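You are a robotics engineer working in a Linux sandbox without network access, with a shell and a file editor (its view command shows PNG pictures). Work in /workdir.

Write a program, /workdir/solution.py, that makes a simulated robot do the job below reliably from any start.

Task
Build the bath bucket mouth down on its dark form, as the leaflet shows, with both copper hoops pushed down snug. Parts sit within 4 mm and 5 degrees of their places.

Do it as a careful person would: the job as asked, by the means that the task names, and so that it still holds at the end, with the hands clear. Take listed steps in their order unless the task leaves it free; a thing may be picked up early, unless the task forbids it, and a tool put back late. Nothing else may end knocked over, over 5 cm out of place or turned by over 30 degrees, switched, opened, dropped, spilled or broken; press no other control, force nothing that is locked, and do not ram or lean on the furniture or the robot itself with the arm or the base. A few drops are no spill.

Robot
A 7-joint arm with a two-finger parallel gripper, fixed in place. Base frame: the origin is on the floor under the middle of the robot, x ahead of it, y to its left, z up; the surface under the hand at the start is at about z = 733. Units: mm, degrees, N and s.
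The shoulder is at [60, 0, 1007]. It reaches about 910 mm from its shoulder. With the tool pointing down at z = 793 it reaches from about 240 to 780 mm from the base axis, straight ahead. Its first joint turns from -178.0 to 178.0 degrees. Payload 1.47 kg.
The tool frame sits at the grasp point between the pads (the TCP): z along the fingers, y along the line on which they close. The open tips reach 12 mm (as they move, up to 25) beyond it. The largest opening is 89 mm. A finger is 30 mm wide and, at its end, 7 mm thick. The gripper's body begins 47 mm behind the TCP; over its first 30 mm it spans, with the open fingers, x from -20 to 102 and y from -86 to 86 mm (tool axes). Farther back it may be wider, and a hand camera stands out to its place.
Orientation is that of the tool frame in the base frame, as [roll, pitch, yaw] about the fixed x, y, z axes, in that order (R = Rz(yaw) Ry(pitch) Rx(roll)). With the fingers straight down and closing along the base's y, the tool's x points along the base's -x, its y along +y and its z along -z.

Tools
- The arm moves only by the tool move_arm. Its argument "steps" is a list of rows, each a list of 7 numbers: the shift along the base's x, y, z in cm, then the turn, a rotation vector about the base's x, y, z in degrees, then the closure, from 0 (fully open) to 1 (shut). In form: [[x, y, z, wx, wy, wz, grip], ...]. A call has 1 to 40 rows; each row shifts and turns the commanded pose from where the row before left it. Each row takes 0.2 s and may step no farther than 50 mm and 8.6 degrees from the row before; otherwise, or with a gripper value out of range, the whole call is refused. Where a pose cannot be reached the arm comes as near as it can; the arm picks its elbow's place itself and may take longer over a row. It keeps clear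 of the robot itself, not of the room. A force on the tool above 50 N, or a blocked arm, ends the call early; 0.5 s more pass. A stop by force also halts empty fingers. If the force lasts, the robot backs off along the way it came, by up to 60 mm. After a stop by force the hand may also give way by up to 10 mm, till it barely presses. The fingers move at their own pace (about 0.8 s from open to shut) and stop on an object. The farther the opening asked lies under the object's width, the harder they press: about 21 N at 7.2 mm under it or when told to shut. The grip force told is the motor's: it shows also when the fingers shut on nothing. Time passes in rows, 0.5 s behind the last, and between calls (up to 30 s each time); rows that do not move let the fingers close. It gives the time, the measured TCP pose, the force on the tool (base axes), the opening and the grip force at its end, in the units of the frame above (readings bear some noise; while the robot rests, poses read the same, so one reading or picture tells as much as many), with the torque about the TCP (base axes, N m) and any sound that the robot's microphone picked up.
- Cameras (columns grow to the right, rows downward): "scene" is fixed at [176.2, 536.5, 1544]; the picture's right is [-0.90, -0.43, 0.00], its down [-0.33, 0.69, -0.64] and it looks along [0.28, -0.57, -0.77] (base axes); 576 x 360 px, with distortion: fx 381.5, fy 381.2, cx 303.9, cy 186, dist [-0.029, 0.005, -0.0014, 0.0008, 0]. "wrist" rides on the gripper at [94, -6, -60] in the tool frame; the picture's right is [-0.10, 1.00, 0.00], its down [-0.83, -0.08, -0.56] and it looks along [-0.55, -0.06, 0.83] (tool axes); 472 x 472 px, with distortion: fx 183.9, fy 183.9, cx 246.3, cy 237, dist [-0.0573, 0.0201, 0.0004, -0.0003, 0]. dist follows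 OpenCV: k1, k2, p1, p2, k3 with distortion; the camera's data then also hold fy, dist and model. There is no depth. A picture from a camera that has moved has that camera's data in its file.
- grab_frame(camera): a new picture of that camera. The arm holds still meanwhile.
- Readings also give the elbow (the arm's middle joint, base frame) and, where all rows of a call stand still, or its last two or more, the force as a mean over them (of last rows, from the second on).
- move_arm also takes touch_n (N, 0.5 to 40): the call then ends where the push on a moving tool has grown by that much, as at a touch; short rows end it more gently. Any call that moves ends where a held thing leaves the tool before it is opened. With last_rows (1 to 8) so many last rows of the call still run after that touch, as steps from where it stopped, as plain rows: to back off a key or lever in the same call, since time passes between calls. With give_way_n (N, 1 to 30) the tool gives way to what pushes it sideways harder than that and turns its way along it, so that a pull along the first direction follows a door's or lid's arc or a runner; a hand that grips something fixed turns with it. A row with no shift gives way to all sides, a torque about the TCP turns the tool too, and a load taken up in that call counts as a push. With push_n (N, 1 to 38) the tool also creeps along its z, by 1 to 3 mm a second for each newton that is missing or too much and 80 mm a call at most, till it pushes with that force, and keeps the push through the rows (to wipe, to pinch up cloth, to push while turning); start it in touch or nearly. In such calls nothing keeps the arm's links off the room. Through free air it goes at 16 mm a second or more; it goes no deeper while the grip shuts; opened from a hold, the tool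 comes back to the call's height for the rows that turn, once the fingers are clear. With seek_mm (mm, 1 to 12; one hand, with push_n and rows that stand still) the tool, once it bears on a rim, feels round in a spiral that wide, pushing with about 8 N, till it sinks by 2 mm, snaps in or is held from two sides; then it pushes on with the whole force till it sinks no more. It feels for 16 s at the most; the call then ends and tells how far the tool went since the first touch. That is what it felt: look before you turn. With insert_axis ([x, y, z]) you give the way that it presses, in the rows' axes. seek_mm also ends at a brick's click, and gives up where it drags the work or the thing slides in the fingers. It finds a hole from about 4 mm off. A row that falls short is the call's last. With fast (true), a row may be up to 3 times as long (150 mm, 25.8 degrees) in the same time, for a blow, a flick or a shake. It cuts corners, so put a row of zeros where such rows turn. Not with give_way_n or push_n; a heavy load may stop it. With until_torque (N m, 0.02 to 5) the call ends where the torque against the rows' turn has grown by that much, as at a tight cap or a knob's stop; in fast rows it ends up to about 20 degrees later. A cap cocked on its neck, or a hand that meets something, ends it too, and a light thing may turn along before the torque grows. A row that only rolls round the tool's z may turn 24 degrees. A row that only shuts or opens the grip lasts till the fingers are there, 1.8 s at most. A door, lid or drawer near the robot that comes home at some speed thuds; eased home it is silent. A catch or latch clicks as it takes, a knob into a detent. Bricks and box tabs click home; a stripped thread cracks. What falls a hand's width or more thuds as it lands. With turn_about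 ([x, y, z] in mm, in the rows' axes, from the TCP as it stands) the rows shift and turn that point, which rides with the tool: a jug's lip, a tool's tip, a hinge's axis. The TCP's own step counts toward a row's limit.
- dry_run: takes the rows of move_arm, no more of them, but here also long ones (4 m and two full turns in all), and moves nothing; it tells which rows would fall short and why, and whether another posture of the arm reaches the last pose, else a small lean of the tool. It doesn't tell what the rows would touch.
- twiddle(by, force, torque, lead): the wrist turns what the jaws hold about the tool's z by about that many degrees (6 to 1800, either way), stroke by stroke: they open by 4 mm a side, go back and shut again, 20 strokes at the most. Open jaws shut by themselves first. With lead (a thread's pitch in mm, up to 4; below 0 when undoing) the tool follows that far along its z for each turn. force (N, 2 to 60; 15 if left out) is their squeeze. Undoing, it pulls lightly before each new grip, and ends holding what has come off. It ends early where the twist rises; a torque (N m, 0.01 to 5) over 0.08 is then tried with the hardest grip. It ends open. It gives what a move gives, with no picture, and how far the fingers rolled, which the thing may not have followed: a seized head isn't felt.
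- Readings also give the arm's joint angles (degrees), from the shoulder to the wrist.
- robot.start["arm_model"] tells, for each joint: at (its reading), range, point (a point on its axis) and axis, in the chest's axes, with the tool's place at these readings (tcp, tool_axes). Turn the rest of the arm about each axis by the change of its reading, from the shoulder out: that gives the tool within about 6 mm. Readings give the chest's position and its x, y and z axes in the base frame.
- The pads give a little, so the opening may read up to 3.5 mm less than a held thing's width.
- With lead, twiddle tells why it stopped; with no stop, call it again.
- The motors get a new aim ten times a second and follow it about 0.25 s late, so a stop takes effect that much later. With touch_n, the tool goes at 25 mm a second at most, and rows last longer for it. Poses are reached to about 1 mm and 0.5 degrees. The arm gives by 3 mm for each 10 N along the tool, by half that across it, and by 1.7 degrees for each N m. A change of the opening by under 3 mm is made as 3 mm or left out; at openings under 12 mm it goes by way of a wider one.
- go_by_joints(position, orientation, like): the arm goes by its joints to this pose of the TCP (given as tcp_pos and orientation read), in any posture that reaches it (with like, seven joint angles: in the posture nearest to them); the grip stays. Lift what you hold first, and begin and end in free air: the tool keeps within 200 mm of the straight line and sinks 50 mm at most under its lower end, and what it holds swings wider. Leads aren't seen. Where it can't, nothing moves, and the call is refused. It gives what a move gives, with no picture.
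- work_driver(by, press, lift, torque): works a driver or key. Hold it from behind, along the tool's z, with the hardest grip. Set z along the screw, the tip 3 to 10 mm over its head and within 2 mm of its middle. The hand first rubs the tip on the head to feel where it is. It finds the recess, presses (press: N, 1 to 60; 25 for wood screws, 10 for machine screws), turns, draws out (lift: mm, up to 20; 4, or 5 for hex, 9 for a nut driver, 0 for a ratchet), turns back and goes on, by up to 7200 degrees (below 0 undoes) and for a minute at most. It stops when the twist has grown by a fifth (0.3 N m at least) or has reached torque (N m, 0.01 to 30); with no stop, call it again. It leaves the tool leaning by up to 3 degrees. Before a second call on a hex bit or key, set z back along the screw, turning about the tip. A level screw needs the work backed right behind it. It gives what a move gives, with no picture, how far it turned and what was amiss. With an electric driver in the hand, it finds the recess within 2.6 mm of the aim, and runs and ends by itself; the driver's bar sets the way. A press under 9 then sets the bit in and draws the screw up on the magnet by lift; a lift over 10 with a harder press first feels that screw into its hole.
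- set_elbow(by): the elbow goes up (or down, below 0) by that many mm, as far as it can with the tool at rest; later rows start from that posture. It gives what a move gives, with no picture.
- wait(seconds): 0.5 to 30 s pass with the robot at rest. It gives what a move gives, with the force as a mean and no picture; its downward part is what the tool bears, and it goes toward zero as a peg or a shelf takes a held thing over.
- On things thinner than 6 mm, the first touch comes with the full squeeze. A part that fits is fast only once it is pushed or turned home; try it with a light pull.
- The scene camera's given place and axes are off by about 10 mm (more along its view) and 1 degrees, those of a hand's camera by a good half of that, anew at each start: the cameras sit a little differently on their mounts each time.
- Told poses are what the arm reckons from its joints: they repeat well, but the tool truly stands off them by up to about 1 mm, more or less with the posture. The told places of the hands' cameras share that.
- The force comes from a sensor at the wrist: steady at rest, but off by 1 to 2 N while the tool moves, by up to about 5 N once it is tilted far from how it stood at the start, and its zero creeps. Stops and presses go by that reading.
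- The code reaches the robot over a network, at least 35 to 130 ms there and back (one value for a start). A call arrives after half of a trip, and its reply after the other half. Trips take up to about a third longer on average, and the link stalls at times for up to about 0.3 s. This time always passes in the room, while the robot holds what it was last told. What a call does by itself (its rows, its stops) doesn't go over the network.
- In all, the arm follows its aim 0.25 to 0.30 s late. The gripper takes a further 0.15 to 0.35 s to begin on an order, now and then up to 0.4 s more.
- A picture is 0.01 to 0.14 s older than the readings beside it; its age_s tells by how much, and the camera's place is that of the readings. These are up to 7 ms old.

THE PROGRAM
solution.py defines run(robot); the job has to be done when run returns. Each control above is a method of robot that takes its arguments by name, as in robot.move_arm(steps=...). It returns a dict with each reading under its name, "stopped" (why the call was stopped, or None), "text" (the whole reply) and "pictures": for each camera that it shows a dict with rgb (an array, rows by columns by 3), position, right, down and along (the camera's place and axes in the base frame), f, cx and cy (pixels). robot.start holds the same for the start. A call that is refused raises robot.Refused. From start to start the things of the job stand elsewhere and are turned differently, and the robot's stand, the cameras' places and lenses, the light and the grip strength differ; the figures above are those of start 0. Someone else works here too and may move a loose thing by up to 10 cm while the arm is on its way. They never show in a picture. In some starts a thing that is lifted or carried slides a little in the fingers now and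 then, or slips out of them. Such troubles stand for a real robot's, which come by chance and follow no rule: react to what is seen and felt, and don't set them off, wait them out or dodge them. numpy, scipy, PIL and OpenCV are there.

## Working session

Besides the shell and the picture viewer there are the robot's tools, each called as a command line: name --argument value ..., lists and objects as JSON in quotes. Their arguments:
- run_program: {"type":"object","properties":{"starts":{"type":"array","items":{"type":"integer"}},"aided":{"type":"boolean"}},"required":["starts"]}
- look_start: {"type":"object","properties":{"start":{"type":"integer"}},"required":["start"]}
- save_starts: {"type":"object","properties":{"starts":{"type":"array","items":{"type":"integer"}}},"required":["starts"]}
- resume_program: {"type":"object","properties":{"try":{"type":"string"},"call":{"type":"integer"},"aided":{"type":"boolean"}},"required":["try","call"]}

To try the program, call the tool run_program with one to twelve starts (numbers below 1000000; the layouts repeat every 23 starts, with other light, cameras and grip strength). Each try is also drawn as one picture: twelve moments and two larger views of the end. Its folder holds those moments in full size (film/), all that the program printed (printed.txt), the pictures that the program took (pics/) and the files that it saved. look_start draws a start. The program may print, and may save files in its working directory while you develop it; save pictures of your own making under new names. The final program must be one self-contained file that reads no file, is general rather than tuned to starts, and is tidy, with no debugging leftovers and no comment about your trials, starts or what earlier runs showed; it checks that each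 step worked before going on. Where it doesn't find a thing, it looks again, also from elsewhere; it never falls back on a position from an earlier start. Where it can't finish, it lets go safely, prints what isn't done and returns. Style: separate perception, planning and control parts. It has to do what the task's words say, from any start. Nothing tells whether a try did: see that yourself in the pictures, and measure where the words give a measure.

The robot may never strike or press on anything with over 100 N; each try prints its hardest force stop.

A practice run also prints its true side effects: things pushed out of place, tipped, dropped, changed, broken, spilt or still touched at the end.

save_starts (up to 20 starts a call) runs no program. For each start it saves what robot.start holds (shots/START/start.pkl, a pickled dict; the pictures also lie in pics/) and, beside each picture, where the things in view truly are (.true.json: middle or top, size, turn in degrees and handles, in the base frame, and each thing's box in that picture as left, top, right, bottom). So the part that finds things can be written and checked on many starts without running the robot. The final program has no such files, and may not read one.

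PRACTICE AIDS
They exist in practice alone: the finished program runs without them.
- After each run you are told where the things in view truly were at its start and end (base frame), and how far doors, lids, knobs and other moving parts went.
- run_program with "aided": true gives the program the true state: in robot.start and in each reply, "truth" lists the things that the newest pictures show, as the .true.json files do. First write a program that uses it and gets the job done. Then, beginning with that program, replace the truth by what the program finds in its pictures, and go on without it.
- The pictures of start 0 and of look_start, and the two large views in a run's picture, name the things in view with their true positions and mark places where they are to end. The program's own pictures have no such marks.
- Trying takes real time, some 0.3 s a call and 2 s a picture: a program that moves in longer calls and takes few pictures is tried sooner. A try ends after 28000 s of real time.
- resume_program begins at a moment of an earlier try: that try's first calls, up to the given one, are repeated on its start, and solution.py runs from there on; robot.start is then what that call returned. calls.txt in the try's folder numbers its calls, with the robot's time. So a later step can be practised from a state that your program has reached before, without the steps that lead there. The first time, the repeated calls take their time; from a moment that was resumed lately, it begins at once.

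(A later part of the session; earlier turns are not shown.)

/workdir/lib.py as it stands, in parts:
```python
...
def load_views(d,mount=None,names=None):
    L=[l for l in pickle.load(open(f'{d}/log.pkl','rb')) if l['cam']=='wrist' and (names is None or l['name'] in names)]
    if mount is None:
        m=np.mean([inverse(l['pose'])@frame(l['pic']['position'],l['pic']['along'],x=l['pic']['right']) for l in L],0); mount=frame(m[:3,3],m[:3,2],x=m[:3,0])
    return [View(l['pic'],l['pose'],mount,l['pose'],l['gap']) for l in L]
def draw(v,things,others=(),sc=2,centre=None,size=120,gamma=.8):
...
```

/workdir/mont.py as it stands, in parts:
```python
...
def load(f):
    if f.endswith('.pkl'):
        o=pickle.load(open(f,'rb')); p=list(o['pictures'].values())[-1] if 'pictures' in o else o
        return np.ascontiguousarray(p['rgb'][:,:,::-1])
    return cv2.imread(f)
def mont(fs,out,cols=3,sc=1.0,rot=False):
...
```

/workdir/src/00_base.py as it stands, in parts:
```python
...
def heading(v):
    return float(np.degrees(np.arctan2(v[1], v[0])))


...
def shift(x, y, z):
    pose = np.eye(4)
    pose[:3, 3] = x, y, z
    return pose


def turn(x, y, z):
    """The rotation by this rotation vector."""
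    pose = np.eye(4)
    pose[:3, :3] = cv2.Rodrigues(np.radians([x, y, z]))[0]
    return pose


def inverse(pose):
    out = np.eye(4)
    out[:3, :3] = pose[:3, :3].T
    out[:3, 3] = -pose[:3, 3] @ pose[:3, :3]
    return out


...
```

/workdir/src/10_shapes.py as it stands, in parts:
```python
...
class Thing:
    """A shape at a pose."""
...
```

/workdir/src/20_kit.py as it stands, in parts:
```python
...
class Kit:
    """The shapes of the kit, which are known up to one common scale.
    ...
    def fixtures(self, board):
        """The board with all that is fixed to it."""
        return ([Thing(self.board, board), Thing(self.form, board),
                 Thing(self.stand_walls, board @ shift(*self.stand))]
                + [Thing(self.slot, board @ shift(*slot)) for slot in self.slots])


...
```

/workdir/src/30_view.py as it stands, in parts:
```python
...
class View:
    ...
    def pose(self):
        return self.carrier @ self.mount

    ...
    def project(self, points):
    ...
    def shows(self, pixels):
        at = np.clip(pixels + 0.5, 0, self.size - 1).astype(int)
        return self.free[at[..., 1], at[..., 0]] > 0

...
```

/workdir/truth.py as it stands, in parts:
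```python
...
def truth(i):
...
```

```bash
cd /workdir && cat src/30_view.py src/31_board.py lib.py mont.py truth.py kin.py survey_prog.py | head -900
```

```text
# ======================================================================================
# Perception: pictures, and shapes fitted to their edges
# ======================================================================================


def sample(image, pixels):
    """The image's values at these pixels, however they are arranged."""
    flat = pixels.reshape(-1, 2)
    table = np.zeros((len(flat) // 512 + 1, 512, 2), np.float32)
    table.reshape(-1, 2)[:len(flat)] = flat
    values = cv2.remap(image, table, None, cv2.INTER_LINEAR, borderMode=cv2.BORDER_REPLICATE)
    return values.reshape(-1, *image.shape[2:])[:len(flat)].reshape(pixels.shape[:-1] + image.shape[2:])


class View:
    """A picture with its camera, which sits at `mount` on the `carrier`.

    All pictures of one camera share the same mount array, so a calibration corrects them all.
    """

    def __init__(self, picture, carrier, mount, tool, gap):
        self.rgb, self.carrier, self.mount = picture["rgb"], carrier, mount
        self.focal = np.array([picture["f"], picture.get("fy", picture["f"])])
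        self.middle = np.array([picture["cx"], picture["cy"]])
        self.lens = np.array(picture.get("dist", np.zeros(5)), float)
        self.size = np.array(self.rgb.shape[1::-1])
        opponents = np.float32([[0.33, 0.34, 0.33], [1, -1, 0], [0.4, 0.4, -0.8]])
        self.colour = cv2.GaussianBlur(self.rgb.astype(np.float32) @ opponents.T, (0, 0), 0.6)
        self.free = np.ones(self.rgb.shape[:2], np.uint8)
        for ranges in hand_boxes(gap):
            corners = apply(tool, list(itertools.product(*ranges)))
            cv2.fillConvexPoly(self.free, cv2.convexHull(np.int32(self.project(corners))), 0)
        self.free = cv2.erode(self.free, np.ones((9, 9), np.uint8), borderValue=0)

    @property
    def pose(self):
        return self.carrier @ self.mount

    @property
    def eye(self):
        return self.pose[:3, 3]

    def project(self, points):
        x, y, depth = np.moveaxis(apply(inverse(self.pose), points), -1, 0)
        depth = np.maximum(depth, 0.4 * np.sqrt(x * x + y * y) + 1e-6)
        x, y = x / depth, y / depth
        k1, k2, p1, p2, k3 = self.lens
        r = np.minimum(x * x + y * y, 1.2 * ((self.size / 2 / self.focal) ** 2).sum())
        gain = 1 + r * (k1 + r * (k2 + r * k3)) + 2 * (p1 * y + p2 * x)
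        return self.middle + self.focal * np.stack([x * gain + p2 * r, y * gain + p1 * r], -1)

    def rays(self, pixels):
        plain = (np.reshape(pixels, (-1, 1, 2)) - self.middle) / self.focal
        plain = cv2.undistortPointsIter(plain, np.eye(3), self.lens, None, None, (3, 30, 1e-6))[:, 0]
        return (unit(np.c_[plain, np.ones(len(plain))]) @ self.pose[:3, :3].T).reshape(*np.shape(pixels)[:-1], 3)

    def shows(self, pixels):
        at = np.clip(pixels + 0.5, 0, self.size - 1).astype(int)
        return self.free[at[..., 1], at[..., 0]] > 0

    def edge_map(self):
        """Per pixel: how near a clear edge is (0 to 1), and the unit vector across that edge."""
        smooth = cv2.GaussianBlur(self.colour, (0, 0), 0.6)
        dx, dy = (cv2.Scharr(smooth, -1, *order, scale=1 / 32) for order in ((1, 0), (0, 1)))
        xx, xy, yy = (dx * dx).sum(2), (dx * dy).sum(2), (dy * dy).sum(2)
        strength, angle = np.hypot(xx - yy, 2 * xy) ** 0.5, np.arctan2(2 * xy, xx - yy) / 2
        across = np.stack([np.cos(angle), np.sin(angle)], -1)
        grid = np.indices(angle.shape)[::-1].transpose(1, 2, 0)
        crest = strength >= np.maximum(sample(strength, grid + across), sample(strength, grid - across))
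        gap, nearest = ndimage.distance_transform_edt(~crest | (strength < 2.5), return_indices=True)
        strength, across = strength[tuple(nearest)], across[tuple(nearest)]
        nearness = np.exp(-gap ** 2 / 4.5) * strength ** 2 / (strength ** 2 + 16)
        return np.dstack([nearness, across]).astype(np.float32)

    def edge_support(self, starts, ends, count, others=()):
        """For points along straight edges: how well the picture bears them out, and if it shows them."""
        shares = ((np.arange(count) + 0.5) / count)[:, None]
        points = starts[..., None, :] + shares * (ends - starts)[..., None, :]
        pixels = self.project(points)
        shown = self.shows(pixels)
        for other in others:
            shown[shown] = ~other.hides(self.eye, points[shown], 1.5)
        at = pixels[shown].round().astype(int)
        found = self.edge_map[at[:, 1], at[:, 0]]
        along = np.broadcast_to(unit(pixels[..., -1:, :] - pixels[..., :1, :]), pixels.shape)[shown]
        support = np.zeros(shown.shape)
        support[shown] = found[:, 0] * np.exp(-(found[:, 1:] * along).sum(1) ** 2 / 0.08)
        return support, shown


def visible_edges(view, thing, others):
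    """The edge points of the thing that the view should show, and their stretches."""
    eye = view.eye
    places, stretches, first, second = thing.shape.edges.transpose(1, 0, 2)
    sight = unit(apply(inverse(thing.pose), eye) - places)
    a, b = (sight * first).sum(1), (sight * second).sum(1)
    crease = ((first * second).sum(1) < 0.7) & (np.minimum(a, b) > 0.15)
    chosen = np.flatnonzero((a * b < 0) | crease)
    points = apply(thing.pose, places[chosen] + 3 * sight[chosen])
    keep = view.shows(view.project(points))
    for other in others:
        if keep.any() and other.may_hide(eye, thing):
            keep[keep] = ~other.hides(eye, points[keep])
    return apply(thing.pose, places[chosen[keep]]), stretches[chosen[keep]] @ thing.pose[:3, :3].T


class EdgeMatch:
    """The steps in colour that the views show near the edges of some things.

    Per edge point: `gains` tells how its image moves across the edge as it moves (pixels per mm),
    `offsets` (pixels) and `strengths` describe the three strongest steps within reach.
    """

    def __init__(self, views, things, others, reach):
        parts = []
        for number, view in enumerate(views):
            points, stretches = map(np.vstack, zip(*(visible_edges(view, thing, others) for thing in things)))
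            parts.append((np.full(len(points), number), points, *self.look_across(view, points, stretches, reach)))
        self.numbers, self.points, self.gains, self.offsets, self.strengths, self.weights = map(
            np.concatenate, zip(*parts))

    @staticmethod
    def look_across(view, points, stretches, reach):
        pixels = view.project(points[:, None] + np.vstack([np.zeros(3), 0.1 * np.eye(3)]))
        motion = (pixels[:, 1:] - pixels[:, :1]) * 10
        along = np.einsum("nk,nkj->nj", stretches, motion)
        across = unit(along[:, ::-1] * [1, -1])
        steps = np.arange(-reach - 1.5, reach + 1.6, 0.5)
        line = pixels[:, :1] + steps[:, None] * across[:, None]
        profile = sum(sample(view.colour, line + share * along[:, None]) for share in (-0.33, 0, 0.33)) / 3
        slope = np.linalg.norm(profile[:, 4:] - profile[:, :-4], axis=2) / 2
        before, here, after = slope[:, :-2], slope[:, 1:-1], slope[:, 2:]
        peak = (here >= before) & (here > after)
        offset = steps[3:-3] + peak * 0.25 * (after - before) / np.maximum(2 * here - before - after, 1e-3)
        best = np.argsort(-here * peak, axis=1)[:, :3]
        return (np.einsum("nkj,nj->nk", motion, across), np.take_along_axis(offset, best, 1),
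                np.take_along_axis(here * peak, best, 1), np.minimum(np.linalg.norm(along, axis=1), 6) / 4)

    def agreement(self, moves, spread):
        clarity = self.strengths ** 2 / (self.strengths ** 2 + 16)
        return clarity * np.exp(-0.5 * ((self.offsets - moves) / spread) ** 2)

    def score(self):
        """The share of the expected edges that the pictures show."""
        return float(self.weights @ self.agreement(0, 0.7).max(1) / (self.weights.sum() + 3))

    def rigid_motion(self, origin):
        """How the images move as the points shift and turn about the origin, in base axes."""
        return np.c_[self.gains, np.radians(np.cross(self.points - origin, self.gains))]

    def solve(self, jacobian, spread, stiffness, rest=0.0):
        """The change of parameters that lays the edges on the steps, held by springs to `rest`."""
        change = np.zeros(jacobian.shape[1])
        for width in spread * np.array([1.6, 1.3, 1, 1, 1]):
            pull = self.agreement((jacobian @ change)[:, None], width)
            pull *= self.weights[:, None] / (pull.sum(1, keepdims=True) + 0.2)
            change = np.linalg.solve((jacobian.T * pull.sum(1)) @ jacobian + stiffness,
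                                     jacobian.T @ (pull * self.offsets).sum(1) + stiffness @ (rest + 0 * change))
        return change


ROUGH = ((7, 2.5), (4, 1.2), (3, 0.6), (2, 0.5))
FINE = ROUGH[1:]
LOOSE = (0.3,) * 6


def fit(views, thing, others=(), stages=FINE, stiffness=LOOSE):
    """The thing moved onto its edges, and its score.

    Stages are (reach, spread) in pixels. The stiffness holds it back along and about its own axes.
    """
    pose = thing.pose
    axes = np.kron(np.eye(2), pose[:3, :3])
    for reach, spread in stages:
        match = EdgeMatch(views, [Thing(thing.shape, pose)], others, reach)
        change = match.solve(match.rigid_motion(pose[:3, 3]), spread, axes * stiffness @ axes.T,
                             np.concatenate(difference(pose, thing.pose)))
        pose = moved(pose, change[:3], change[3:])
    found = Thing(thing.shape, pose)
    return found, EdgeMatch(views, [found], others, 2).score()


# ======================================================================================
# Perception: the board
# ======================================================================================


def board_colours(view):
    """Masks of what looks like the cool board, the light table and the dark form."""
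    red, green, blue = np.log(cv2.blur(view.rgb, (3, 3)).astype(np.float32) + 8).transpose(2, 0, 1)
    warmth, shade = red - (green + blue) / 2, np.percentile(red, 90) - red
    light, dim = shade < 0.35, (shade > 0.35) & (shade < 1.4)
    cool = warmth < np.percentile(warmth[dim], 3) + 0.13
    return dim & cool, light & ~cool, ~light & ~cool


def find_board(views, height):
    """The board's rough pose, its racks away from the robot, and how well the views agree on it."""
    cell = 10.0
    kit = Kit(1.0)
    axis = np.arange(-120, 121) * cell
    grid = np.stack([*np.meshgrid(axis, axis), np.full((len(axis),) * 2, height)], -1)
    maps = np.zeros((3, *grid.shape[:2]), np.float32)
    for view in views:
        for layer, mask, lift in zip(maps, board_colours(view), (0, 0, kit.deck)):
            pixels = view.project(grid + lift * UP)
            layer += (sample(mask.astype(np.float32), pixels) - 0.4) * view.shows(pixels) / len(views)
    patch = grid[73:-73, 73:-73] - (height + 1) * UP
    radius = np.hypot(patch[..., 0], patch[..., 1])
    in_reach = np.hypot(grid[..., 0], grid[..., 1]) < 800
    found = []
    for yaw in np.arange(0, 360, 2.5):
        outside = kit.board.hulls[0].distance(apply(turn(0, 0, -yaw), patch))
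        masks = (outside < 0) & (radius > 112), (outside > 0) & (outside < 40), 3.0 * (radius < 80)
        score = sum(cv2.filter2D(layer, -1, np.float32(mask), borderType=cv2.BORDER_CONSTANT)
                    for layer, mask in zip(maps, masks)) * in_reach * (grid @ level(yaw) > 0)
        at = np.unravel_index(score.argmax(), score.shape)
        found.append((score[at] / sum(mask.sum() for mask in masks), yaw, at))
    score, yaw, at = max(found)
    return shift(*grid[at]) @ turn(0, 0, yaw), score


def calibrate(views, board):
    """Fits the board's pose, the kit's scale and, in place, the camera's mount to the views."""
    kit, mount = Kit(1.0), views[0].mount
    for reach, spread in ((20, 8), (14, 5), (9, 3), (6, 1.8), (4, 1), (3, 0.6), (2, 0.45), (2, 0.45)):
        things = kit.fixtures(board)[:2 if spread > 1 else None]
        match = EdgeMatch(views, things, things[1:2], reach)
        if spread > 2:
            match.strengths *= match.strengths > 0.6 * match.strengths[:, :1]
        jacobian = np.zeros((len(match.points), 11))
        jacobian[:, :4] = match.rigid_motion(board[:3, 3])[:, [0, 1, 2, 5]]
        jacobian[:, 4] = ((match.points - board[:3, 3]) * match.gains).sum(1) / 100
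        for number, view in enumerate(views):
            own = match.numbers == number
            jacobian[own, 5:] = -match.rigid_motion(view.eye)[own] @ np.kron(np.eye(2), view.pose[:3, :3])
        change = match.solve(jacobian, spread, np.diag([1] * 5 + [3] * 3 + [100] * 3) * spread)
        board = moved(board, change[:3], change[3] * UP)
        kit = Kit(kit.scale * (1 + change[4] / 100))
        mount[:] = mount @ shift(*change[5:8]) @ turn(*change[8:])
    return kit, board, match.score()


import os; os.environ['OPENBLAS_NUM_THREADS']='1'
import glob,pickle,sys,time
for _f in sorted(glob.glob('/workdir/src/*.py')): exec(compile(open(_f).read(),_f,'exec'))
from truth import truth
from mont import mont
np.set_printoptions(precision=2,suppress=True,linewidth=200); cv2.setNumThreads(1)
def load_views(d,mount=None,names=None):
    L=[l for l in pickle.load(open(f'{d}/log.pkl','rb')) if l['cam']=='wrist' and (names is None or l['name'] in names)]
    if mount is None:
        m=np.mean([inverse(l['pose'])@frame(l['pic']['position'],l['pic']['along'],x=l['pic']['right']) for l in L],0); mount=frame(m[:3,3],m[:3,2],x=m[:3,0])
    return [View(l['pic'],l['pose'],mount,l['pose'],l['gap']) for l in L]
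def draw(v,things,others=(),sc=2,centre=None,size=120,gamma=.8):
    x,y,w,h=0,0,*v.size
    if centre is not None:
        x,y=np.clip(v.project(np.array(centre,float))-size/2,0,v.size-size).astype(int); w=h=size
    im=cv2.resize((255*(v.rgb[y:y+h,x:x+w,::-1]/255.)**gamma).astype(np.uint8),None,fx=sc,fy=sc,interpolation=cv2.INTER_CUBIC)
    for k,t in enumerate(things):
        for p in (v.project(visible_edges(v,t,[o for o in others if o is not t])[0])-[x,y]+.5)*sc-.5: cv2.circle(im,tuple(np.int32(np.round(p))),1,[(255,0,0),(0,160,0),(255,0,255),(0,0,255)][k%4],-1)
    return im
import sys,cv2,numpy as np,pickle
def load(f):
    if f.endswith('.pkl'):
        o=pickle.load(open(f,'rb')); p=list(o['pictures'].values())[-1] if 'pictures' in o else o
        return np.ascontiguousarray(p['rgb'][:,:,::-1])
    return cv2.imread(f)
def mont(fs,out,cols=3,sc=1.0,rot=False):
    ims=[load(f) if isinstance(f,str) else f for f in fs]
    if rot: ims=[np.ascontiguousarray(i[::-1,::-1]) for i in ims]
    ims=[cv2.resize(i,None,fx=sc,fy=sc,interpolation=cv2.INTER_CUBIC if sc>=1 else cv2.INTER_AREA) for i in ims]
    h=max(i.shape[0] for i in ims);w=max(i.shape[1] for i in ims)
    rows=(len(ims)+cols-1)//cols
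    M=np.zeros((rows*h,cols*w,3),np.uint8)
    for k,i in enumerate(ims):
        if isinstance(fs[k],str): cv2.putText(i,fs[k].split('/')[-1],(3,14),0,0.5,(0,255,255),1)
        M[k//cols*h:k//cols*h+i.shape[0],k%cols*w:k%cols*w+i.shape[1]]=i
< truncated lines 280-608 >
...ar], margin)
        return out


# ======================================================================================
# The kit and the hand
# ======================================================================================

STAVES = 12
LEAN = 4.95


class Kit:
    """The shapes of the kit, which are known up to one common scale.

    The board's frame lies under the form's middle, with x towards the racks. A stave's frame lies
    in its middle, with x out of its round face and z along that face to the narrow end.
    """

    def __init__(self, scale):
        s = self.scale = scale
        self.floor, self.lip, self.deck, self.rim = s * np.array([11.4, 20.0, 84.7, 111.4])
        self.board_thickness = 8.5 * s
        self.stave_thickness, self.stave_length = 10.3 * s, 100.4 * s
        self.bottom_apothem, self.bottom_thickness = 77.1 * s, 9.5 * s
        self.hoop_radii, self.hoop_wall, self.hoop_height = s * np.array([93.7, 89.5]), 2.6 * s, 15.2 * s
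        self.slots = [s * np.array([104.6, side * (166.7 + 38.06 * k), 0])
                      for side in (-1, 1) for k in range(6)]
        self.stand = s * np.array([-57.0, 261.7, 0])

        self.board = box(*s * np.array([(-180.7, 142.6), (-390.1, 390.1), (-8.5, 0)]), spacing=10)
        self.form = (loft(s * dodecagon(84.6, 11.4), s * dodecagon(78.25, 84.7))
                     + loft(s * circle(112.3, 0, 60), s * circle(112.3, 11.4, 60), spacing=8)
                     + ring(*s * np.array([(96.4, 96.4), (106.6, 106.6), (11.4, 20.0)])))
        self.slot = self.wall_pair(26.2, 6.65, 14.15, 18.5)
        self.stand_walls = self.wall_pair(47.4, 5.3, 12.8, 27.0)
        self.bottom = loft(s * dodecagon(77.1, -4.75), s * dodecagon(77.1, 4.75))
        self.stave = loft(self.stave_end(-50), self.stave_end(50))
        self.hoops = [self.hoop(radius) for radius in self.hoop_radii]

    def wall_pair(self, half_length, inner, outer, height):
        walls = [box(*self.scale * np.array([(-half_length, half_length), ys, (0, height)]), spacing=7)
                 for ys in ((inner, outer), (-outer, -inner))]
        return walls[0] + walls[1]

    def stave_end(self, z):
        flat = 79.3 - z * np.tan(np.radians(LEAN))
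        half = flat * np.tan(np.radians(15))
        outline = np.vstack([(flat, -half, 0), (flat + 10.3) * level(np.linspace(-15, 15, 7)), (flat, half, 0)])
        return self.scale * apply(turn(0, LEAN, 0), outline + (-84.45, 0, z))

    def hoop(self, radius):
        zs = np.array([-0.5, 0.5]) * self.hoop_height
        radii = radius - zs * np.tan(np.radians(LEAN))
        return ring(radii - self.hoop_wall / 2, radii + self.hoop_wall / 2, zs)

    def stave_width(self, z):
        return 46.4 * self.scale - 0.0447 * z

    def outer_radius(self, height):
        """The finished bucket's radius at this height over the board."""
        return 95.0 * self.scale - (height - self.floor) * np.tan(np.radians(LEAN))

    def seat(self, number):
        """Where this stave belongs, in the board's frame; the leaflet starts in front."""
        return (turn(0, 0, 180 + 360 / STAVES * number) @ shift(85.5 * self.scale, 0, 61.4 * self.scale)
                @ turn(0, -LEAN, 0))

    def fixtures(self, board):
        """The board with all that is fixed to it."""
        return ([Thing(self.board, board), Thing(self.form, board),
                 Thing(self.stand_walls, board @ shift(*self.stand))]
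                + [Thing(self.slot, board @ shift(*slot)) for slot in self.slots])


def fingertip(gap):
    """How far the tips reach beyond the TCP at this opening."""
    return float(np.sqrt(55.0 ** 2 - (gap / 2 - 9) ** 2) - 30)


def hand_boxes(gap):
    """The gripper at this opening, as (x, y, z) ranges in the tool's frame."""
    tip, pad = fingertip(gap), gap / 2
    finger = [((-15, 15), (pad, pad + 7), (tip - 12, tip)),
              ((-16, 16), (pad, pad + 13), (tip - 42, tip - 12)),
              ((-16, 16), (pad * 0.7, pad + 20), (tip - 56, tip - 42)),
              ((-16, 16), (pad * 0.4, pad + 33), (tip - 64, tip - 56)),
              ((-16, 16), (0, 52 + 0.78 * pad), (-85, tip - 64))]
    mirrored = [(xs, (-ys[1], -ys[0]), zs) for xs, ys, zs in finger]
    return finger + mirrored + [((-28, 28), (-51, 51), (-82, -46)), ((-60, 38), (-51, 51), (-175, -82))]


class View:
    """A picture with its camera; `mount` is shared by all pictures of that camera."""

    def __init__(self, picture, tool, mount, gap):
        self.rgb, self.tool, self.mount, self.gap = picture["rgb"], tool, mount, gap
        self.focal = np.array([picture["f"], picture["fy"]])
        self.middle = np.array([picture["cx"], picture["cy"]])
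        self.lens = np.array(picture["dist"], float)
        self.size = np.array(self.rgb.shape[1::-1])
        opponents = np.float32([[0.33, 0.34, 0.33], [1, -1, 0], [0.4, 0.4, -0.8]])
        self.colour = cv2.GaussianBlur(self.rgb.astype(np.float32) @ opponents.T, (0, 0), 0.6)
        self.free = np.ones(self.rgb.shape[:2], np.uint8)
        for ranges in hand_boxes(gap):
            corners = apply(tool, list(itertools.product(*ranges)))
            cv2.fillConvexPoly(self.free, cv2.convexHull(np.int32(self.project(corners))), 0)
        self.free = cv2.erode(self.free, np.ones((13, 13), np.uint8), borderValue=0)

    @property
    def pose(self):
        return self.tool @ self.mount

    def project(self, points):
        local = apply(inverse(self.pose), points)
        depth = np.maximum(local[..., 2], 0.4 * np.hypot(local[..., 0], local[..., 1]) + 1e-6)
        x, y = local[..., 0] / depth, local[..., 1] / depth
        k1, k2, p1, p2, k3 = self.lens
        r = x * x + y * y
        capped = np.minimum(r, 1.2 * ((self.size / 2 / self.focal) ** 2).sum())
        gain = 1 + capped * (k1 + capped * (k2 + capped * k3))
        return self.middle + self.focal * np.stack([x * gain + 2 * p1 * x * y + p2 * (r + 2 * x * x),
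                                                    y * gain + 2 * p2 * x * y + p1 * (r + 2 * y * y)], -1)

    def rays(self, pixels):
        plain = (np.reshape(pixels, (-1, 1, 2)) - self.middle) / self.focal
        plain = cv2.undistortPointsIter(plain, np.eye(3), self.lens, None, None, (3, 30, 1e-6))[:, 0]
        return unit(np.c_[plain, np.ones(len(plain))]) @ self.pose[:3, :3].T

    def shows(self, pixels):
        at = np.clip(np.round(pixels), 0, self.size - 1).astype(int)
        return self.free[at[..., 1], at[..., 0]] > 0


def sample(image, pixels):
    return cv2.remap(image, pixels.astype(np.float32), None, cv2.INTER_LINEAR, borderMode=cv2.BORDER_REPLICATE)


def visible_edges(view, thing, others):
    """The numbers of the thing's edge points that the view should show."""
    eye = view.pose[:3, 3]
    places, _, first, second = thing.shape.edges.transpose(1, 0, 2)
    sight = unit(apply(inverse(thing.pose), eye) - places)
    a, b = (sight * first).sum(1), (sight * second).sum(1)
    crease = ((first * second).sum(1) < 0.7) & (np.minimum(a, b) > 0.15)
    chosen = np.flatnonzero((a * b < 0) | crease)
    points = apply(thing.pose, places[chosen] + 3 * sight[chosen])
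    keep = view.shows(view.project(points))
    for other in others:
        if keep.any():
            keep[keep] = ~other.hides(eye, points[keep])
    return chosen[keep]


def edge_offsets(view, points, stretches, reach):
    """Looks across edges for steps in colour.

    Gives how each point's image moves across its edge as the point moves (pixels per mm), and the
    offsets (pixels) and strengths of the three strongest steps within reach.
    """
    pixels = view.project(points[:, None] + np.vstack([np.zeros(3), 0.1 * np.eye(3)]))
    motion = (pixels[:, 1:] - pixels[:, :1]) * 10
    along = np.einsum("nk,nkj->nj", stretches, motion)
    across = unit(along[:, ::-1] * [1, -1])
    steps = np.arange(-reach - 1.5, reach + 1.6, 0.5)
    line = pixels[:, :1] + steps[:, None] * across[:, None]
    profile = sum(sample(view.colour, line + share * along[:, None]) for share in (-0.33, 0, 0.33)) / 3
    slope = np.linalg.norm(profile[:, 4:] - profile[:, :-4], axis=2) / 2
    before, here, after = slope[:, :-2], slope[:, 1:-1], slope[:, 2:]
    strength = here * ((here >= before) & (here > after))
    offset = steps[3:-3] + 0.25 * (after - before) / np.maximum(2 * here - before - after, 1e-3) * (strength > 0)
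    best = np.argsort(-strength, axis=1)[:, :3]
    return (np.einsum("nkj,nj->nk", motion, across), np.take_along_axis(offset, best, 1),
            np.take_along_axis(strength, best, 1), np.linalg.norm(along, axis=1))
def find_board(views, height):
    """The board's rough pose: a cool-coloured oblong with the form on it, on a warm, light table."""
    cell = 8.0
    kit = Kit(1.0)
    axis = np.arange(-1200, 1201, cell)
    grid = np.stack([*np.meshgrid(axis, axis), np.full((len(axis),) * 2, height)], -1)
    maps = np.zeros((3, *grid.shape[:2]), np.float32)
    for view in views:
        red, green, blue = np.log(cv2.blur(view.rgb, (3, 3)).astype(np.float32) + 8).transpose(2, 0, 1)
        cool = (red - green < 0.03) & (red - blue < 0.3) & (green > 3.9) & (green < 5.2)
        light = (red - blue > 0.2) & (green > 4.7) & ~cool
        dark = (red - green > 0.05) & (green < 4.8)
        for layer, mask, lift in zip(maps, (cool, light, dark), (0, 0, kit.deck)):
            pixels = view.project(grid + lift * UP)
            layer += (sample(mask.astype(np.float32), pixels) - 0.4) * view.shows(pixels)
    axis = np.arange(-60, 61) * cell
    patch = np.stack([*np.meshgrid(axis, axis), np.full((121, 121), -1.0)], -1)
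    best = []
    for yaw in np.arange(0, 360, 2.0):
        outside = kit.board.hulls[0].distance(apply(turn(0, 0, -yaw), patch))
        radius = np.hypot(patch[..., 0], patch[..., 1])
        masks = (outside < 0) & (radius > 112), (outside > 0) & (outside < 40), 3.0 * (radius < 80)
        score = sum(cv2.filter2D(layer, -1, np.float32(mask), borderType=cv2.BORDER_CONSTANT)
                    for layer, mask in zip(maps, masks))
        at = np.unravel_index(score.argmax(), score.shape)
        best.append((score[at] / sum(mask.sum() for mask in masks), yaw, at))
    score, yaw, at = max(best)
    return shift(*grid[at]) @ turn(0, 0, yaw), score
class Kinematics:
    """The arm's joints, from the model that the robot tells."""

    def __init__(self, start):
        model = start["arm_model"]
        chest = shift(*start["chest position"])
        chest[:3, :3] = np.transpose(start["chest axes"])
        self.rest = np.array(model["at"])
        self.low, self.high = np.transpose(model["range"])
        self.points = apply(chest, model["point"])
        self.axes = unit(model["axis"] @ chest[:3, :3].T)
        self.tool = chest @ frame(model["tcp"], model["tool_axes"][2], x=model["tool_axes"][0])

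    def forward(self, joints):
        """The tool's pose, and a point on and the direction of each joint's axis."""
        spin, offset = np.eye(3), np.zeros(3)
        points, axes = np.empty((7, 3)), np.empty((7, 3))
        for k, angle in enumerate(np.radians(joints - self.rest)):
            points[k], axes[k] = spin @ self.points[k] + offset, spin @ self.axes[k]
            spin = spin @ cv2.Rodrigues(self.axes[k] * angle)[0]
            offset = points[k] - spin @ self.points[k]
        pose = shift(*offset)
        pose[:3, :3] = spin
        return pose @ self.tool, points, axes

    def solve(self, pose, joints, upright=False, rounds=12):
        """The joints nearest to the given ones that reach the pose, or None."""
        joints = np.array(joints, float)
        for _ in range(rounds):
            now, points, axes = self.forward(joints)
            spin = cv2.Rodrigues(pose[:3, :3] @ now[:3, :3].T)[0].ravel()
            error = np.r_[(pose[:3, 3] - now[:3, 3]) / 300, spin]
            if np.abs(error).max() < 0.002:
                return joints
            jacobian = np.vstack([np.cross(axes, now[:3, 3] - points).T / 300, axes.T])
            if upright:
                jacobian[:, 2] = 0
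            step = jacobian.T @ np.linalg.solve(jacobian @ jacobian.T + 0.001 * np.eye(6), error)
            joints += np.degrees(step / max(1, np.abs(step).max() / 0.5))
        return None

    def posture(self, pose):
        wrist = apply(pose, [0, 0, -247])
        seed = np.array([heading(wrist - self.points[0]), 15, 0, 110, 0, 60, 0.0])
        now = self.forward(seed)[0]
        swing = np.cross(now[:3, 2], pose[:3, 2])
        now = turn(*(unit(swing) * angle_between(now[:3, 2], pose[:3, 2]))) @ now
        seed[6] = heading(pose[:3, 0] @ now[:3, :3])
        joints = self.solve(pose, seed, upright=True, rounds=40)
        return None if joints is None else wrap(joints)

import pickle
class Arm:
    def __init__(s,robot):
        s.r=robot; s.kin=Kinematics(robot.start); s.take(robot.start); s.aim=s.pose.copy(); s.g=0.; s.log=[]
        w=robot.start['pictures']['wrist']
        s.mount=inverse(s.pose)@frame(w['position'],w['along'],x=w['right'])
    def take(s,o): s.o=o; s.pose=pose_of(o); s.q=np.array(o['joint angles'])
    def jump(s,T):
        q=s.kin.posture(T)
        if q is None: print('no ik',T[:3,3]); return False
        try: o=s.r.go_by_joints(position=T[:3,3].tolist(),orientation=Rotation.from_matrix(T[:3,:3]).as_euler('xyz',degrees=True).tolist(),like=q.tolist())
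        except s.r.Refused as e: print('refused',e); return False
        s.take(o); s.aim=T.copy()
        if o['stopped']: print('STOP',o['stopped']); s.aim=s.pose.copy()
        return True
    def go(s,T=None,gap=None,step=45,hold=0,**kw):
        T=s.aim if T is None else T
        if gap is not None: s.g=float(np.clip(1-gap/89,0,1))
        n=len(between(s.aim,T,step,8)); d,w=difference(s.aim,T)
        rows=[[*(d/n/10).tolist(),*(w/n).tolist(),s.g]]*n+[[0]*6+[s.g]]*hold
        for i in range(0,len(rows),40):
            o=s.r.move_arm(steps=rows[i:i+40],**kw); s.take(o)
            if o['stopped']: break
        if o['stopped']: s.aim=s.pose.copy(); print('STOP',o['stopped'])
        else: s.aim=T.copy()
        return o
    def eye(s,eye,target,down): return frame(eye,np.subtract(target,eye),y=down)@inverse(s.mount)
    def hop(s,T,z=980):
        s.go(moved(s.aim,[0,0,max(0,z-s.aim[2,3])]))
        if not s.jump(moved(T,[0,0,max(0,z-T[2,3])])): return False
        s.go(T,hold=1); return True
    def snap(s,name='',cam='wrist'):
        o=s.r.grab_frame(camera=cam); s.log.append(dict(name=name,cam=cam,pic=o['pictures'][cam],pose=s.pose.copy(),aim=s.aim.copy(),gap=s.o['finger_gap'],q=s.q,truth=o.get('truth'))); return o
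    def save(s): pickle.dump(s.log,open('log.pkl','wb'))
def run(robot):
    a=Arm(robot); s=robot.start; T=pose_of(s)
    V=[View(p,T,inverse(T)@frame(p['position'],p['along'],x=p['right']),89) for p in s['pictures'].values()]
    B,sc=find_board(V,740)
    def tool(p,j7,pitch):
        p=apply(B,p); return shift(*p)@turn(0,0,heading(p-[60,0,0])-j7)@turn(180,0,0)@turn(0,pitch,0)
```

```bash
cd /workdir && cat truth.py | head -30; python3 - <<'E'
from truth import truth
import json
t=truth(12)
for x in t: print(json.dumps(x)[:330])
E
ls runs runs/006_start12 runs/006_start12/film | head -60
```

```text
import json,os,numpy as np
def truth(i):
    i%=23; out=[]
    for j in (i,i+23):
        for c in ('scene','wrist'):
            f=f'/workdir/shots/{j}/pics/000_{c}.true.json'
            if os.path.exists(f):
                for x in json.load(open(f))['things']:
                    if not any(y['name']==x['name'] and np.linalg.norm(np.subtract(x['centre'],y['centre']))<5 for y in out): out.append(x)
    return out
if __name__=='__main__':
  for i in range(23):
    t=truth(i); f=[x for x in t if x['name']=='bucket form']
    if not f: print(i,'no form'); continue
    f=f[0]; a=np.radians(f['yaw']+90); R=np.array([[np.cos(a),np.sin(a)],[-np.sin(a),np.cos(a)]]); s=f['size'][0]/225
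    def loc(x): return tuple(int(round(v)) for v in [*(R@(np.array(x['centre'][:2])-f['centre'][:2])/s),(x['centre'][2]-f['foot_top_z'][0])])
    print(i,'s=%.3f'%s,f['centre'][:2],f['yaw']+90,'bot',[loc(x)[:2] for x in t if 'bottom' in x['name']], set(x['name'] for x in t)-{'bucket form','bucket stave','bucket bottom','small copper hoop','large copper hoop'})
    print('    up',[(*loc(x)[:2],int((x['yaw']-f['yaw']-90+180)%360-180)) for x in t if 'stave' in x['name'] and x['tilt']==2])
    print('    other',[(*loc(x),int((x['yaw']-f['yaw']-90+180)%360-180),x['tilt'],int(np.diff(x['foot_top_z'])[0])) for x in t if 'stave' in x['name'] and x['tilt']!=2])
{"name": "bucket bottom", "centre": [182.0, 502.0, 826.0], "size": [159.0, 159.0, 10.0], "yaw": -135.0, "tilt": 90, "foot_top_z": [746.0, 905.0], "box": [259, 210, 318, 250]}
{"name": "bucket stave", "centre": [374.0, 546.0, 798.0], "size": [20.0, 50.0, 103.0], "yaw": 135.0, "tilt": 2, "foot_top_z": [746.0, 850.0], "box": [242, 174, 259, 204]}
{"name": "bucket stave", "centre": [346.0, 574.0, 798.0], "size": [20.0, 50.0, 103.0], "yaw": 135.0, "tilt": 2, "foot_top_z": [746.0, 850.0], "box": [235, 184, 253, 214]}
{"name": "bucket stave", "centre": [318.0, 602.0, 798.0], "size": [20.0, 50.0, 103.0], "yaw": 135.0, "tilt": 2, "foot_top_z": [746.0, 850.0], "box": [228, 194, 247, 224]}
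{"name": "bucket stave", "centre": [317.0, 711.0, 746.0], "size": [20.0, 50.0, 103.0], "yaw": -91.0, "tilt": 92, "foot_top_z": [731.0, 761.0], "box": [195, 216, 215, 250]}
{"name": "bucket stave", "centre": [263.0, 658.0, 798.0], "size": [20.0, 50.0, 103.0], "yaw": 135.0, "tilt": 2, "foot_top_z": [746.0, 850.0], "box": [214, 216, 234, 247]}
{"name": "bucket stave", "centre": [235.0, 686.0, 798.0], "size": [20.0, 50.0, 103.0], "yaw": 135.0, "tilt": 2, "foot_top_z": [746.0, 850.0], "box": [205, 228, 227, 259]}
{"name": "bucket stave", "centre": [610.0, 310.0, 798.0], "size": [20.0, 50.0, 103.0], "yaw": -45.0, "tilt": 2, "foot_top_z": [746.0, 850.0], "box": [287, 110, 300, 131]}
{"name": "bucket stave", "centre": [637.0, 282.0, 798.0], "size": [20.0, 50.0, 103.0], "yaw": -45.0, "tilt": 2, "foot_top_z": [746.0, 850.0], "box": [291, 104, 304, 125]}
{"name": "bucket stave", "centre": [665.0, 254.0, 798.0], "size": [20.0, 50.0, 103.0], "yaw": -45.0, "tilt": 2, "foot_top_z": [746.0, 850.0], "box": [295, 98, 308, 118]}
{"name": "bucket stave", "centre": [693.0, 226.0, 798.0], "size": [20.0, 50.0, 103.0], "yaw": -45.0, "tilt": 2, "foot_top_z": [746.0, 850.0], "box": [299, 92, 311, 112]}
{"name": "bucket stave", "centre": [721.0, 198.0, 798.0], "size": [20.0, 50.0, 103.0], "yaw": -45.0, "tilt": 2, "foot_top_z": [746.0, 850.0], "box": [303, 86, 315, 107]}
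{"name": "bucket stave", "centre": [748.0, 170.0, 798.0], "size": [20.0, 50.0, 103.0], "yaw": -45.0, "tilt": 2, "foot_top_z": [746.0, 850.0], "box": [307, 81, 318, 101]}
{"name": "large copper hoop", "centre": [167.0, 520.0, 754.0], "size": [198.0, 198.0, 16.0], "yaw": 63.0, "tilt": 0, "foot_top_z": [746.0, 762.0], "box": [248, 227, 320, 287]}
{"name": "small copper hoop", "centre": [501.0, 94.0, 754.0], "size": [189.0, 189.0, 16.0], "yaw": 34.0, "tilt": 0, "foot_top_z": [746.0, 762.0], "box": [333, 116, 385, 153]}
{"name": "bucket form", "centre": [415.0, 352.0, 790.0], "size": [232.0, 232.0, 88.0], "yaw": -45.0, "tilt": 0, "foot_top_z": [746.0, 834.0], "box": [269, 137, 339, 200]}
runs:
003_start0
004_start0
005_start0
006_start0
006_start1
006_start10
006_start12
006_start14
006_start16
006_start2
006_start22
006_start4
006_start5
006_start6
006_start8

runs/006_start12:
cal.pkl
calls.txt
film
film.png
log.pkl
pics
printed.txt
solution.py

runs/006_start12/film:
00_0s.png
01_6s.png
02_11s.png
03_11s.png
04_18s.png
05_24s.png
06_29s.png
07_35s.png
08_41s.png
09_41s.png
10_43s.png
11_43s.png
```

View /workdir/start0/pics/000_scene.png

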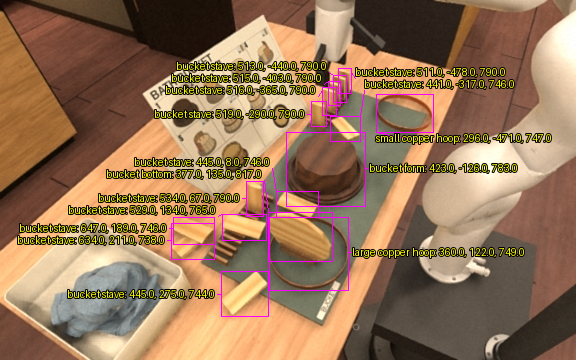

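```bash
cd /workdir && cat >> lib.py <<'E'
def survey(i):
    d=f'/workdir/runs/006_start{i}'; s,B,m=pickle.load(open(d+'/cal.pkl','rb')); return Kit(s),B,load_views(d,m)
SUR=[0,1,2,4,5,6,8,10,12,16,22]
def eul(T): return Rotation.from_matrix(T[:3,:3]).as_euler('xyz',degrees=True)
E
cat > t.py <<'E'
from lib import *
for i in (12,5):
    kit,B,V=survey(i); fx=kit.fixtures(B); T=truth(i)
    st=[Thing(kit.stave,shift(*x['centre'])@turn(0,0,x['yaw'])@turn(0,-3,0)) for x in T if 'stave' in x['name'] and x['tilt']==2]
    ot=[Thing(kit.hoops['small' in x['name']],shift(*x['centre'])) for x in T if 'hoop' in x['name']]
    ot+=[Thing(kit.bottom,shift(*x['centre'])@turn(0,0,heading(B[:3,0]))@turn(90,0,0)) for x in T if 'bottom' in x['name']]
    al=st+ot
    for k,t in enumerate(al):
        t0=time.time()
        vs=sorted([v for v in V if v.shows(v.project(t.centre))],key=lambda v:np.linalg.norm(v.eye-t.centre))[:6]
        f,sc=fit(vs,t,fx[1:]+[o for o in al if o is not t],ROUGH); al[k]=f
        P=inverse(B)@f.pose
        print(P[:3,3],eul(P),f.pose[:3,3]-t.pose[:3,3],round(sc,2),round(time.time()-t0,2))
    if i==12: mont([draw(V[k],al,fx[1:]+al,sc=3,centre=c,size=200) for k,c in ((7,st[8].centre),(10,st[1].centre),(12,st[8].centre),(5,ot[2].centre))],'v/a.png',2)
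E
python3 t.py
```

```text
[108.02 167.22  51.2 ] [-0.07 -6.87 90.17] [-0.39  0.32 -0.57] 0.74 0.03
[107.87 206.19  51.07] [ 0.12 -6.43 90.44] [ 0.01 -0.18 -0.7 ] 0.71 0.03
[107.93 245.51  51.11] [-0.16 -6.27 90.05] [ 0.3  -0.27 -0.67] 0.7 0.03
[108.25 324.25  51.62] [-0.29 -6.71 89.78] [-0.03 -0.25 -0.15] 0.7 0.03
[108.36 363.66  51.36] [-0.26 -6.82 90.22] [ 0.24 -0.25 -0.42] 0.73 0.03
[ 108.5  -167.19   51.59] [ -0.15  -6.56 -89.46] [-0.07 -0.3  -0.18] 0.72 0.03
[ 108.39 -206.52   51.59] [ -0.13  -6.96 -89.74] [ 0.6  -0.25 -0.18] 0.7 0.03
[ 108.31 -245.53   51.62] [  0.05  -6.64 -89.67] [ 0.06  0.06 -0.15] 0.66 0.03
[ 108.34 -284.89   51.27] [  0.27  -6.75 -89.89] [-0.14  0.19 -0.5 ] 0.75 0.03
[ 108.21 -324.33   51.59] [  0.21  -6.95 -90.16] [-0.4   0.15 -0.18] 0.79 0.03
[ 108.32 -363.2    51.35] [  0.09  -6.61 -90.22] [ 0.1   0.68 -0.43] 0.7 0.03
[-57.69 294.35  10.02] [ -0.32  -0.86 -44.87] [-0.51 -0.53  2.24] 0.61 0.04
[-120.77 -243.08    9.12] [ -0.26   0.13 -44.81] [0.01 0.14 1.35] 0.61 0.04
[-58.86 270.51  79.56] [89.93  0.05  0.02] [ 0.48 -0.25 -0.21] 0.86 0.03
[103.43 198.05  49.54] [-0.04 -6.44 90.05] [-0.99  0.61  0.16] 0.74 0.03
[103.67 235.84  49.93] [-0.24 -6.4  89.8 ] [-1.16  0.87  0.55] 0.8 0.03
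[103.8  311.42  49.85] [-0.17 -6.45 89.89] [-0.76  1.14  0.47] 0.74 0.03
[ 104.12 -198.32   49.29] [  0.06  -6.85 -89.76] [ 0.24  1.46 -0.09] 0.77 0.03
[ 104.04 -235.99   49.27] [  0.02  -6.78 -89.81] [ 0.44  1.4  -0.1 ] 0.74 0.03
[ 103.75 -273.66   49.78] [  0.29  -6.62 -89.77] [0.49 1.18 0.4 ] 0.79 0.03
[ 103.69 -311.35   49.62] [  0.17  -6.4  -89.89] [-0.28  1.12  0.24] 0.83 0.03
[-64.71 240.09   9.1 ] [  0.85   0.63 -46.21] [-0.49 -0.01  1.72] 0.67 0.04
[ -55.78 -312.55    8.86] [ -0.14   0.01 -46.3 ] [0.49 0.93 1.48] 0.72 0.04
[-64.42 240.64  76.34] [89.96 -0.14 -2.2 ] [-0.68  0.58  0.97] 0.87 0.03
```

View /workdir/v/a.png

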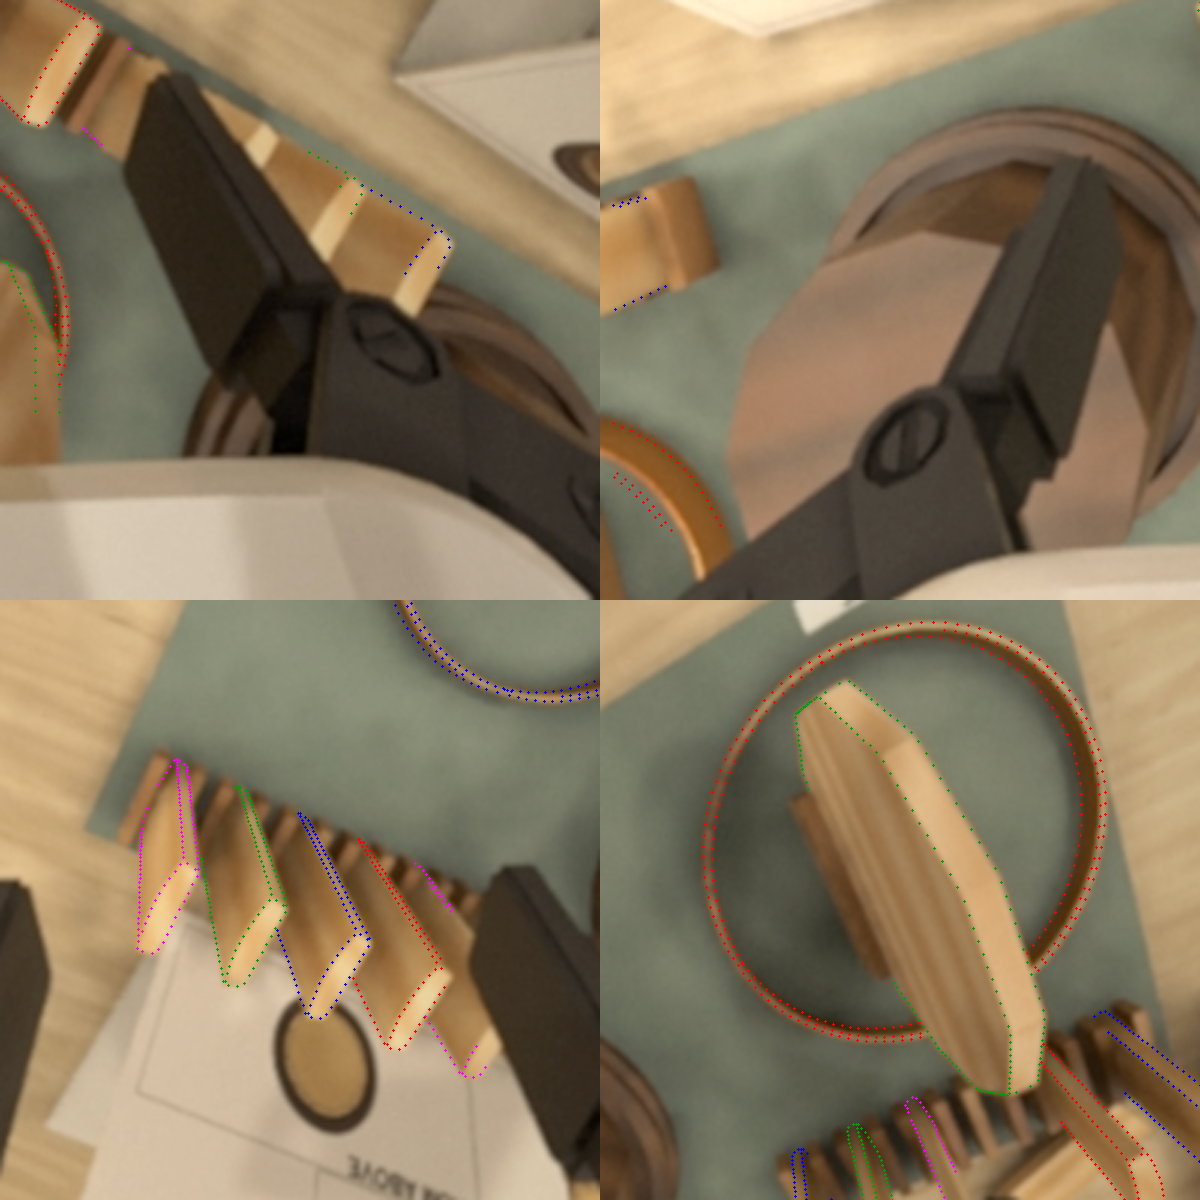

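```bash
cd /workdir && python3 truth.py | sed 's/ set()//; s/, /,/g' | awk '{print substr($0,1,330)}' | grep -v "^    up" ; python3 truth.py | sed 's/, /,/g'| grep -A1 -E "^(5|7|19) " | grep up
```

```text
0 s=0.987 [423.0,-126.0] -2.0 bot [(-56,263)]
    other [(18,137,5,0,85,27),(202,349,-3,131,95,33),(98,267,24,-171,85,28),(216,327,5,-40,92,24),(8,407,3,-64,88,24),(25,-193,5,173,95,29)]
1 s=1.009 [503.0,-7.0] -5.0 bot [(-56,263)]
    other [(198,312,-3,70,95,29),(5,341,19,21,71,55),(70,412,1,-118,100,41),(-17,-170,5,-153,95,30)]
2 s=1.013 [479.0,-48.0] 4.0 bot [(-59,261)]
    other [(188,295,-3,145,95,30),(102,314,51,90,3,102),(60,382,16,146,73,66),(-26,-189,5,61,95,30),(-120,-176,5,-70,95,30)]
3 s=0.969 [462.0,-78.0] 1.0 bot [(-55,262)]
    other [(202,316,-3,134,95,29),(156,414,-3,-164,95,29)]
4 s=1.040 [389.0,387.0] 39.0 bot [(-57,263)]
    other [(105,163,52,89,1,105),(206,333,-3,175,85,28),(17,452,-3,-51,85,28),(96,-237,52,-89,3,105),(94,-275,52,-90,3,105)]
5 s=0.991 [379.0,383.0] 46.0 bot [(-66,242)]
    other [(134,155,50,7,3,100),(182,304,-3,-49,95,29),(81,376,22,90,54,74),(19,-165,5,-175,95,29),(107,-353,50,-90,0,99)]
6 s=0.978 [470.0,-97.0] -6.0 bot [(-58,262)]
    other [(174,309,-3,68,95,29),(-43,406,1,-71,92,30),(14,-200,12,-43,79,40),(32,-149,6,157,95,33)]
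7 s=0.987 [338.0,411.0] 50.0 bot [(-57,262)]
    other [(186,284,1,-123,90,20),(184,352,1,-122,90,21),(52,422,-3,-147,95,30),(123,-137,49,25,7,100),(120,-275,50,-90,3,99),(-78,-171,5,10,95,29)]
8 s=1.049 [458.0,-28.0] -4.0 bot [(-59,262)]
    other [(178,320,1,-148,100,40),(182,252,1,122,90,23),(120,351,26,54,85,29),(93,-313,53,-90,3,105)]
9 s=0.973 [441.0,-80.0] 4.0 bot [(-58,263)]
    other [(177,296,-3,49,95,28),(-4,420,1,-115,98,39),(16,-169,5,0,85,27)]
10 s=1.036 [404.0,368.0] 38.0 bot [(-60,262)]
    other [(156,217,3,22,84,41),(202,282,-3,118,85,29)]
11 s=1.040 [464.0,57.0] 1.0 bot [(-59,263)]
    other [(198,331,-3,-178,95,31),(-96,176,6,156,95,31),(231,257,-3,-171,85,29),(-9,138,12,96,86,41)]
12 s=1.031 [415.0,352.0] 45.0 bot [(-57,263)]
    other [(179,313,0,-136,92,30)]
13 s=1.004 [410.0,348.0] 48.0 bot [(-55,262)]
    other [(15,141,5,9,85,27),(205,228,-3,124,85,28),(205,313,-3,135,95,28),(59,404,3,-109,102,42)]
14 s=0.991 [450.0,-85.0] -1.0 bot [(-55,261)]
    other [(196,276,-4,143,95,29),(102,261,24,178,85,27),(104,-202,49,-90,0,99),(10,-292,16,8,73,49)]
15 s=0.978 [462.0,-87.0] -5.0 bot [(-45,261)]
    other [(104,164,49,90,0,97),(177,200,-4,82,85,27),(202,310,-4,-61,95,29),(89,-354,49,-88,0,97)]
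16 s=1.027 [376.0,390.0] 46.0 bot [(-57,263)]
    other [(192,327,1,164,100,39),(220,268,-4,-166,85,28),(84,349,25,122,85,28),(35,-225,5,119,95,30)]
17 s=0.969 [349.0,404.0] 48.0 bot [(-58,262)]
    other [(198,310,-3,125,95,28),(160,397,0,-102,95,39)]
18 no form
19 s=1.049 [477.0,-59.0] 4.0 bot [(-60,241)]
    other [(95,162,52,90,3,106),(124,300,53,90,5,106),(191,272,-4,-51,95,31),(-69,-139,5,128,95,31)]
20 s=1.013 [493.0,81.0] 6.0 bot [(-53,280)]
    other [(202,256,-3,-171,95,30),(225,395,-3,171,85,28),(119,-173,51,90,3,102),(-55,-156,6,-43,95,30),(73,-122,6,-130,85,28)]
21 no form
22 s=1.036 [434.0,293.0] 44.0 bot [(-56,262)]
    other [(-47,139,6,36,95,31),(176,286,0,-143,92,30),(92,420,46,-174,30,117)]
    up [(104,200,90),(104,238,90),(103,314,90),(106,-200,-90),(106,-237,-90),(106,-275,-90),(107,-314,-90)]
    up [(105,200,90),(105,239,90),(105,315,90),(105,-199,-90),(105,-237,-90),(105,-314,-90)]
    up [(104,200,90),(104,238,90),(66,359,146),(106,-199,-90),(106,-238,-90),(106,-275,-90),(106,-313,-90),(106,-351,-90)]
```

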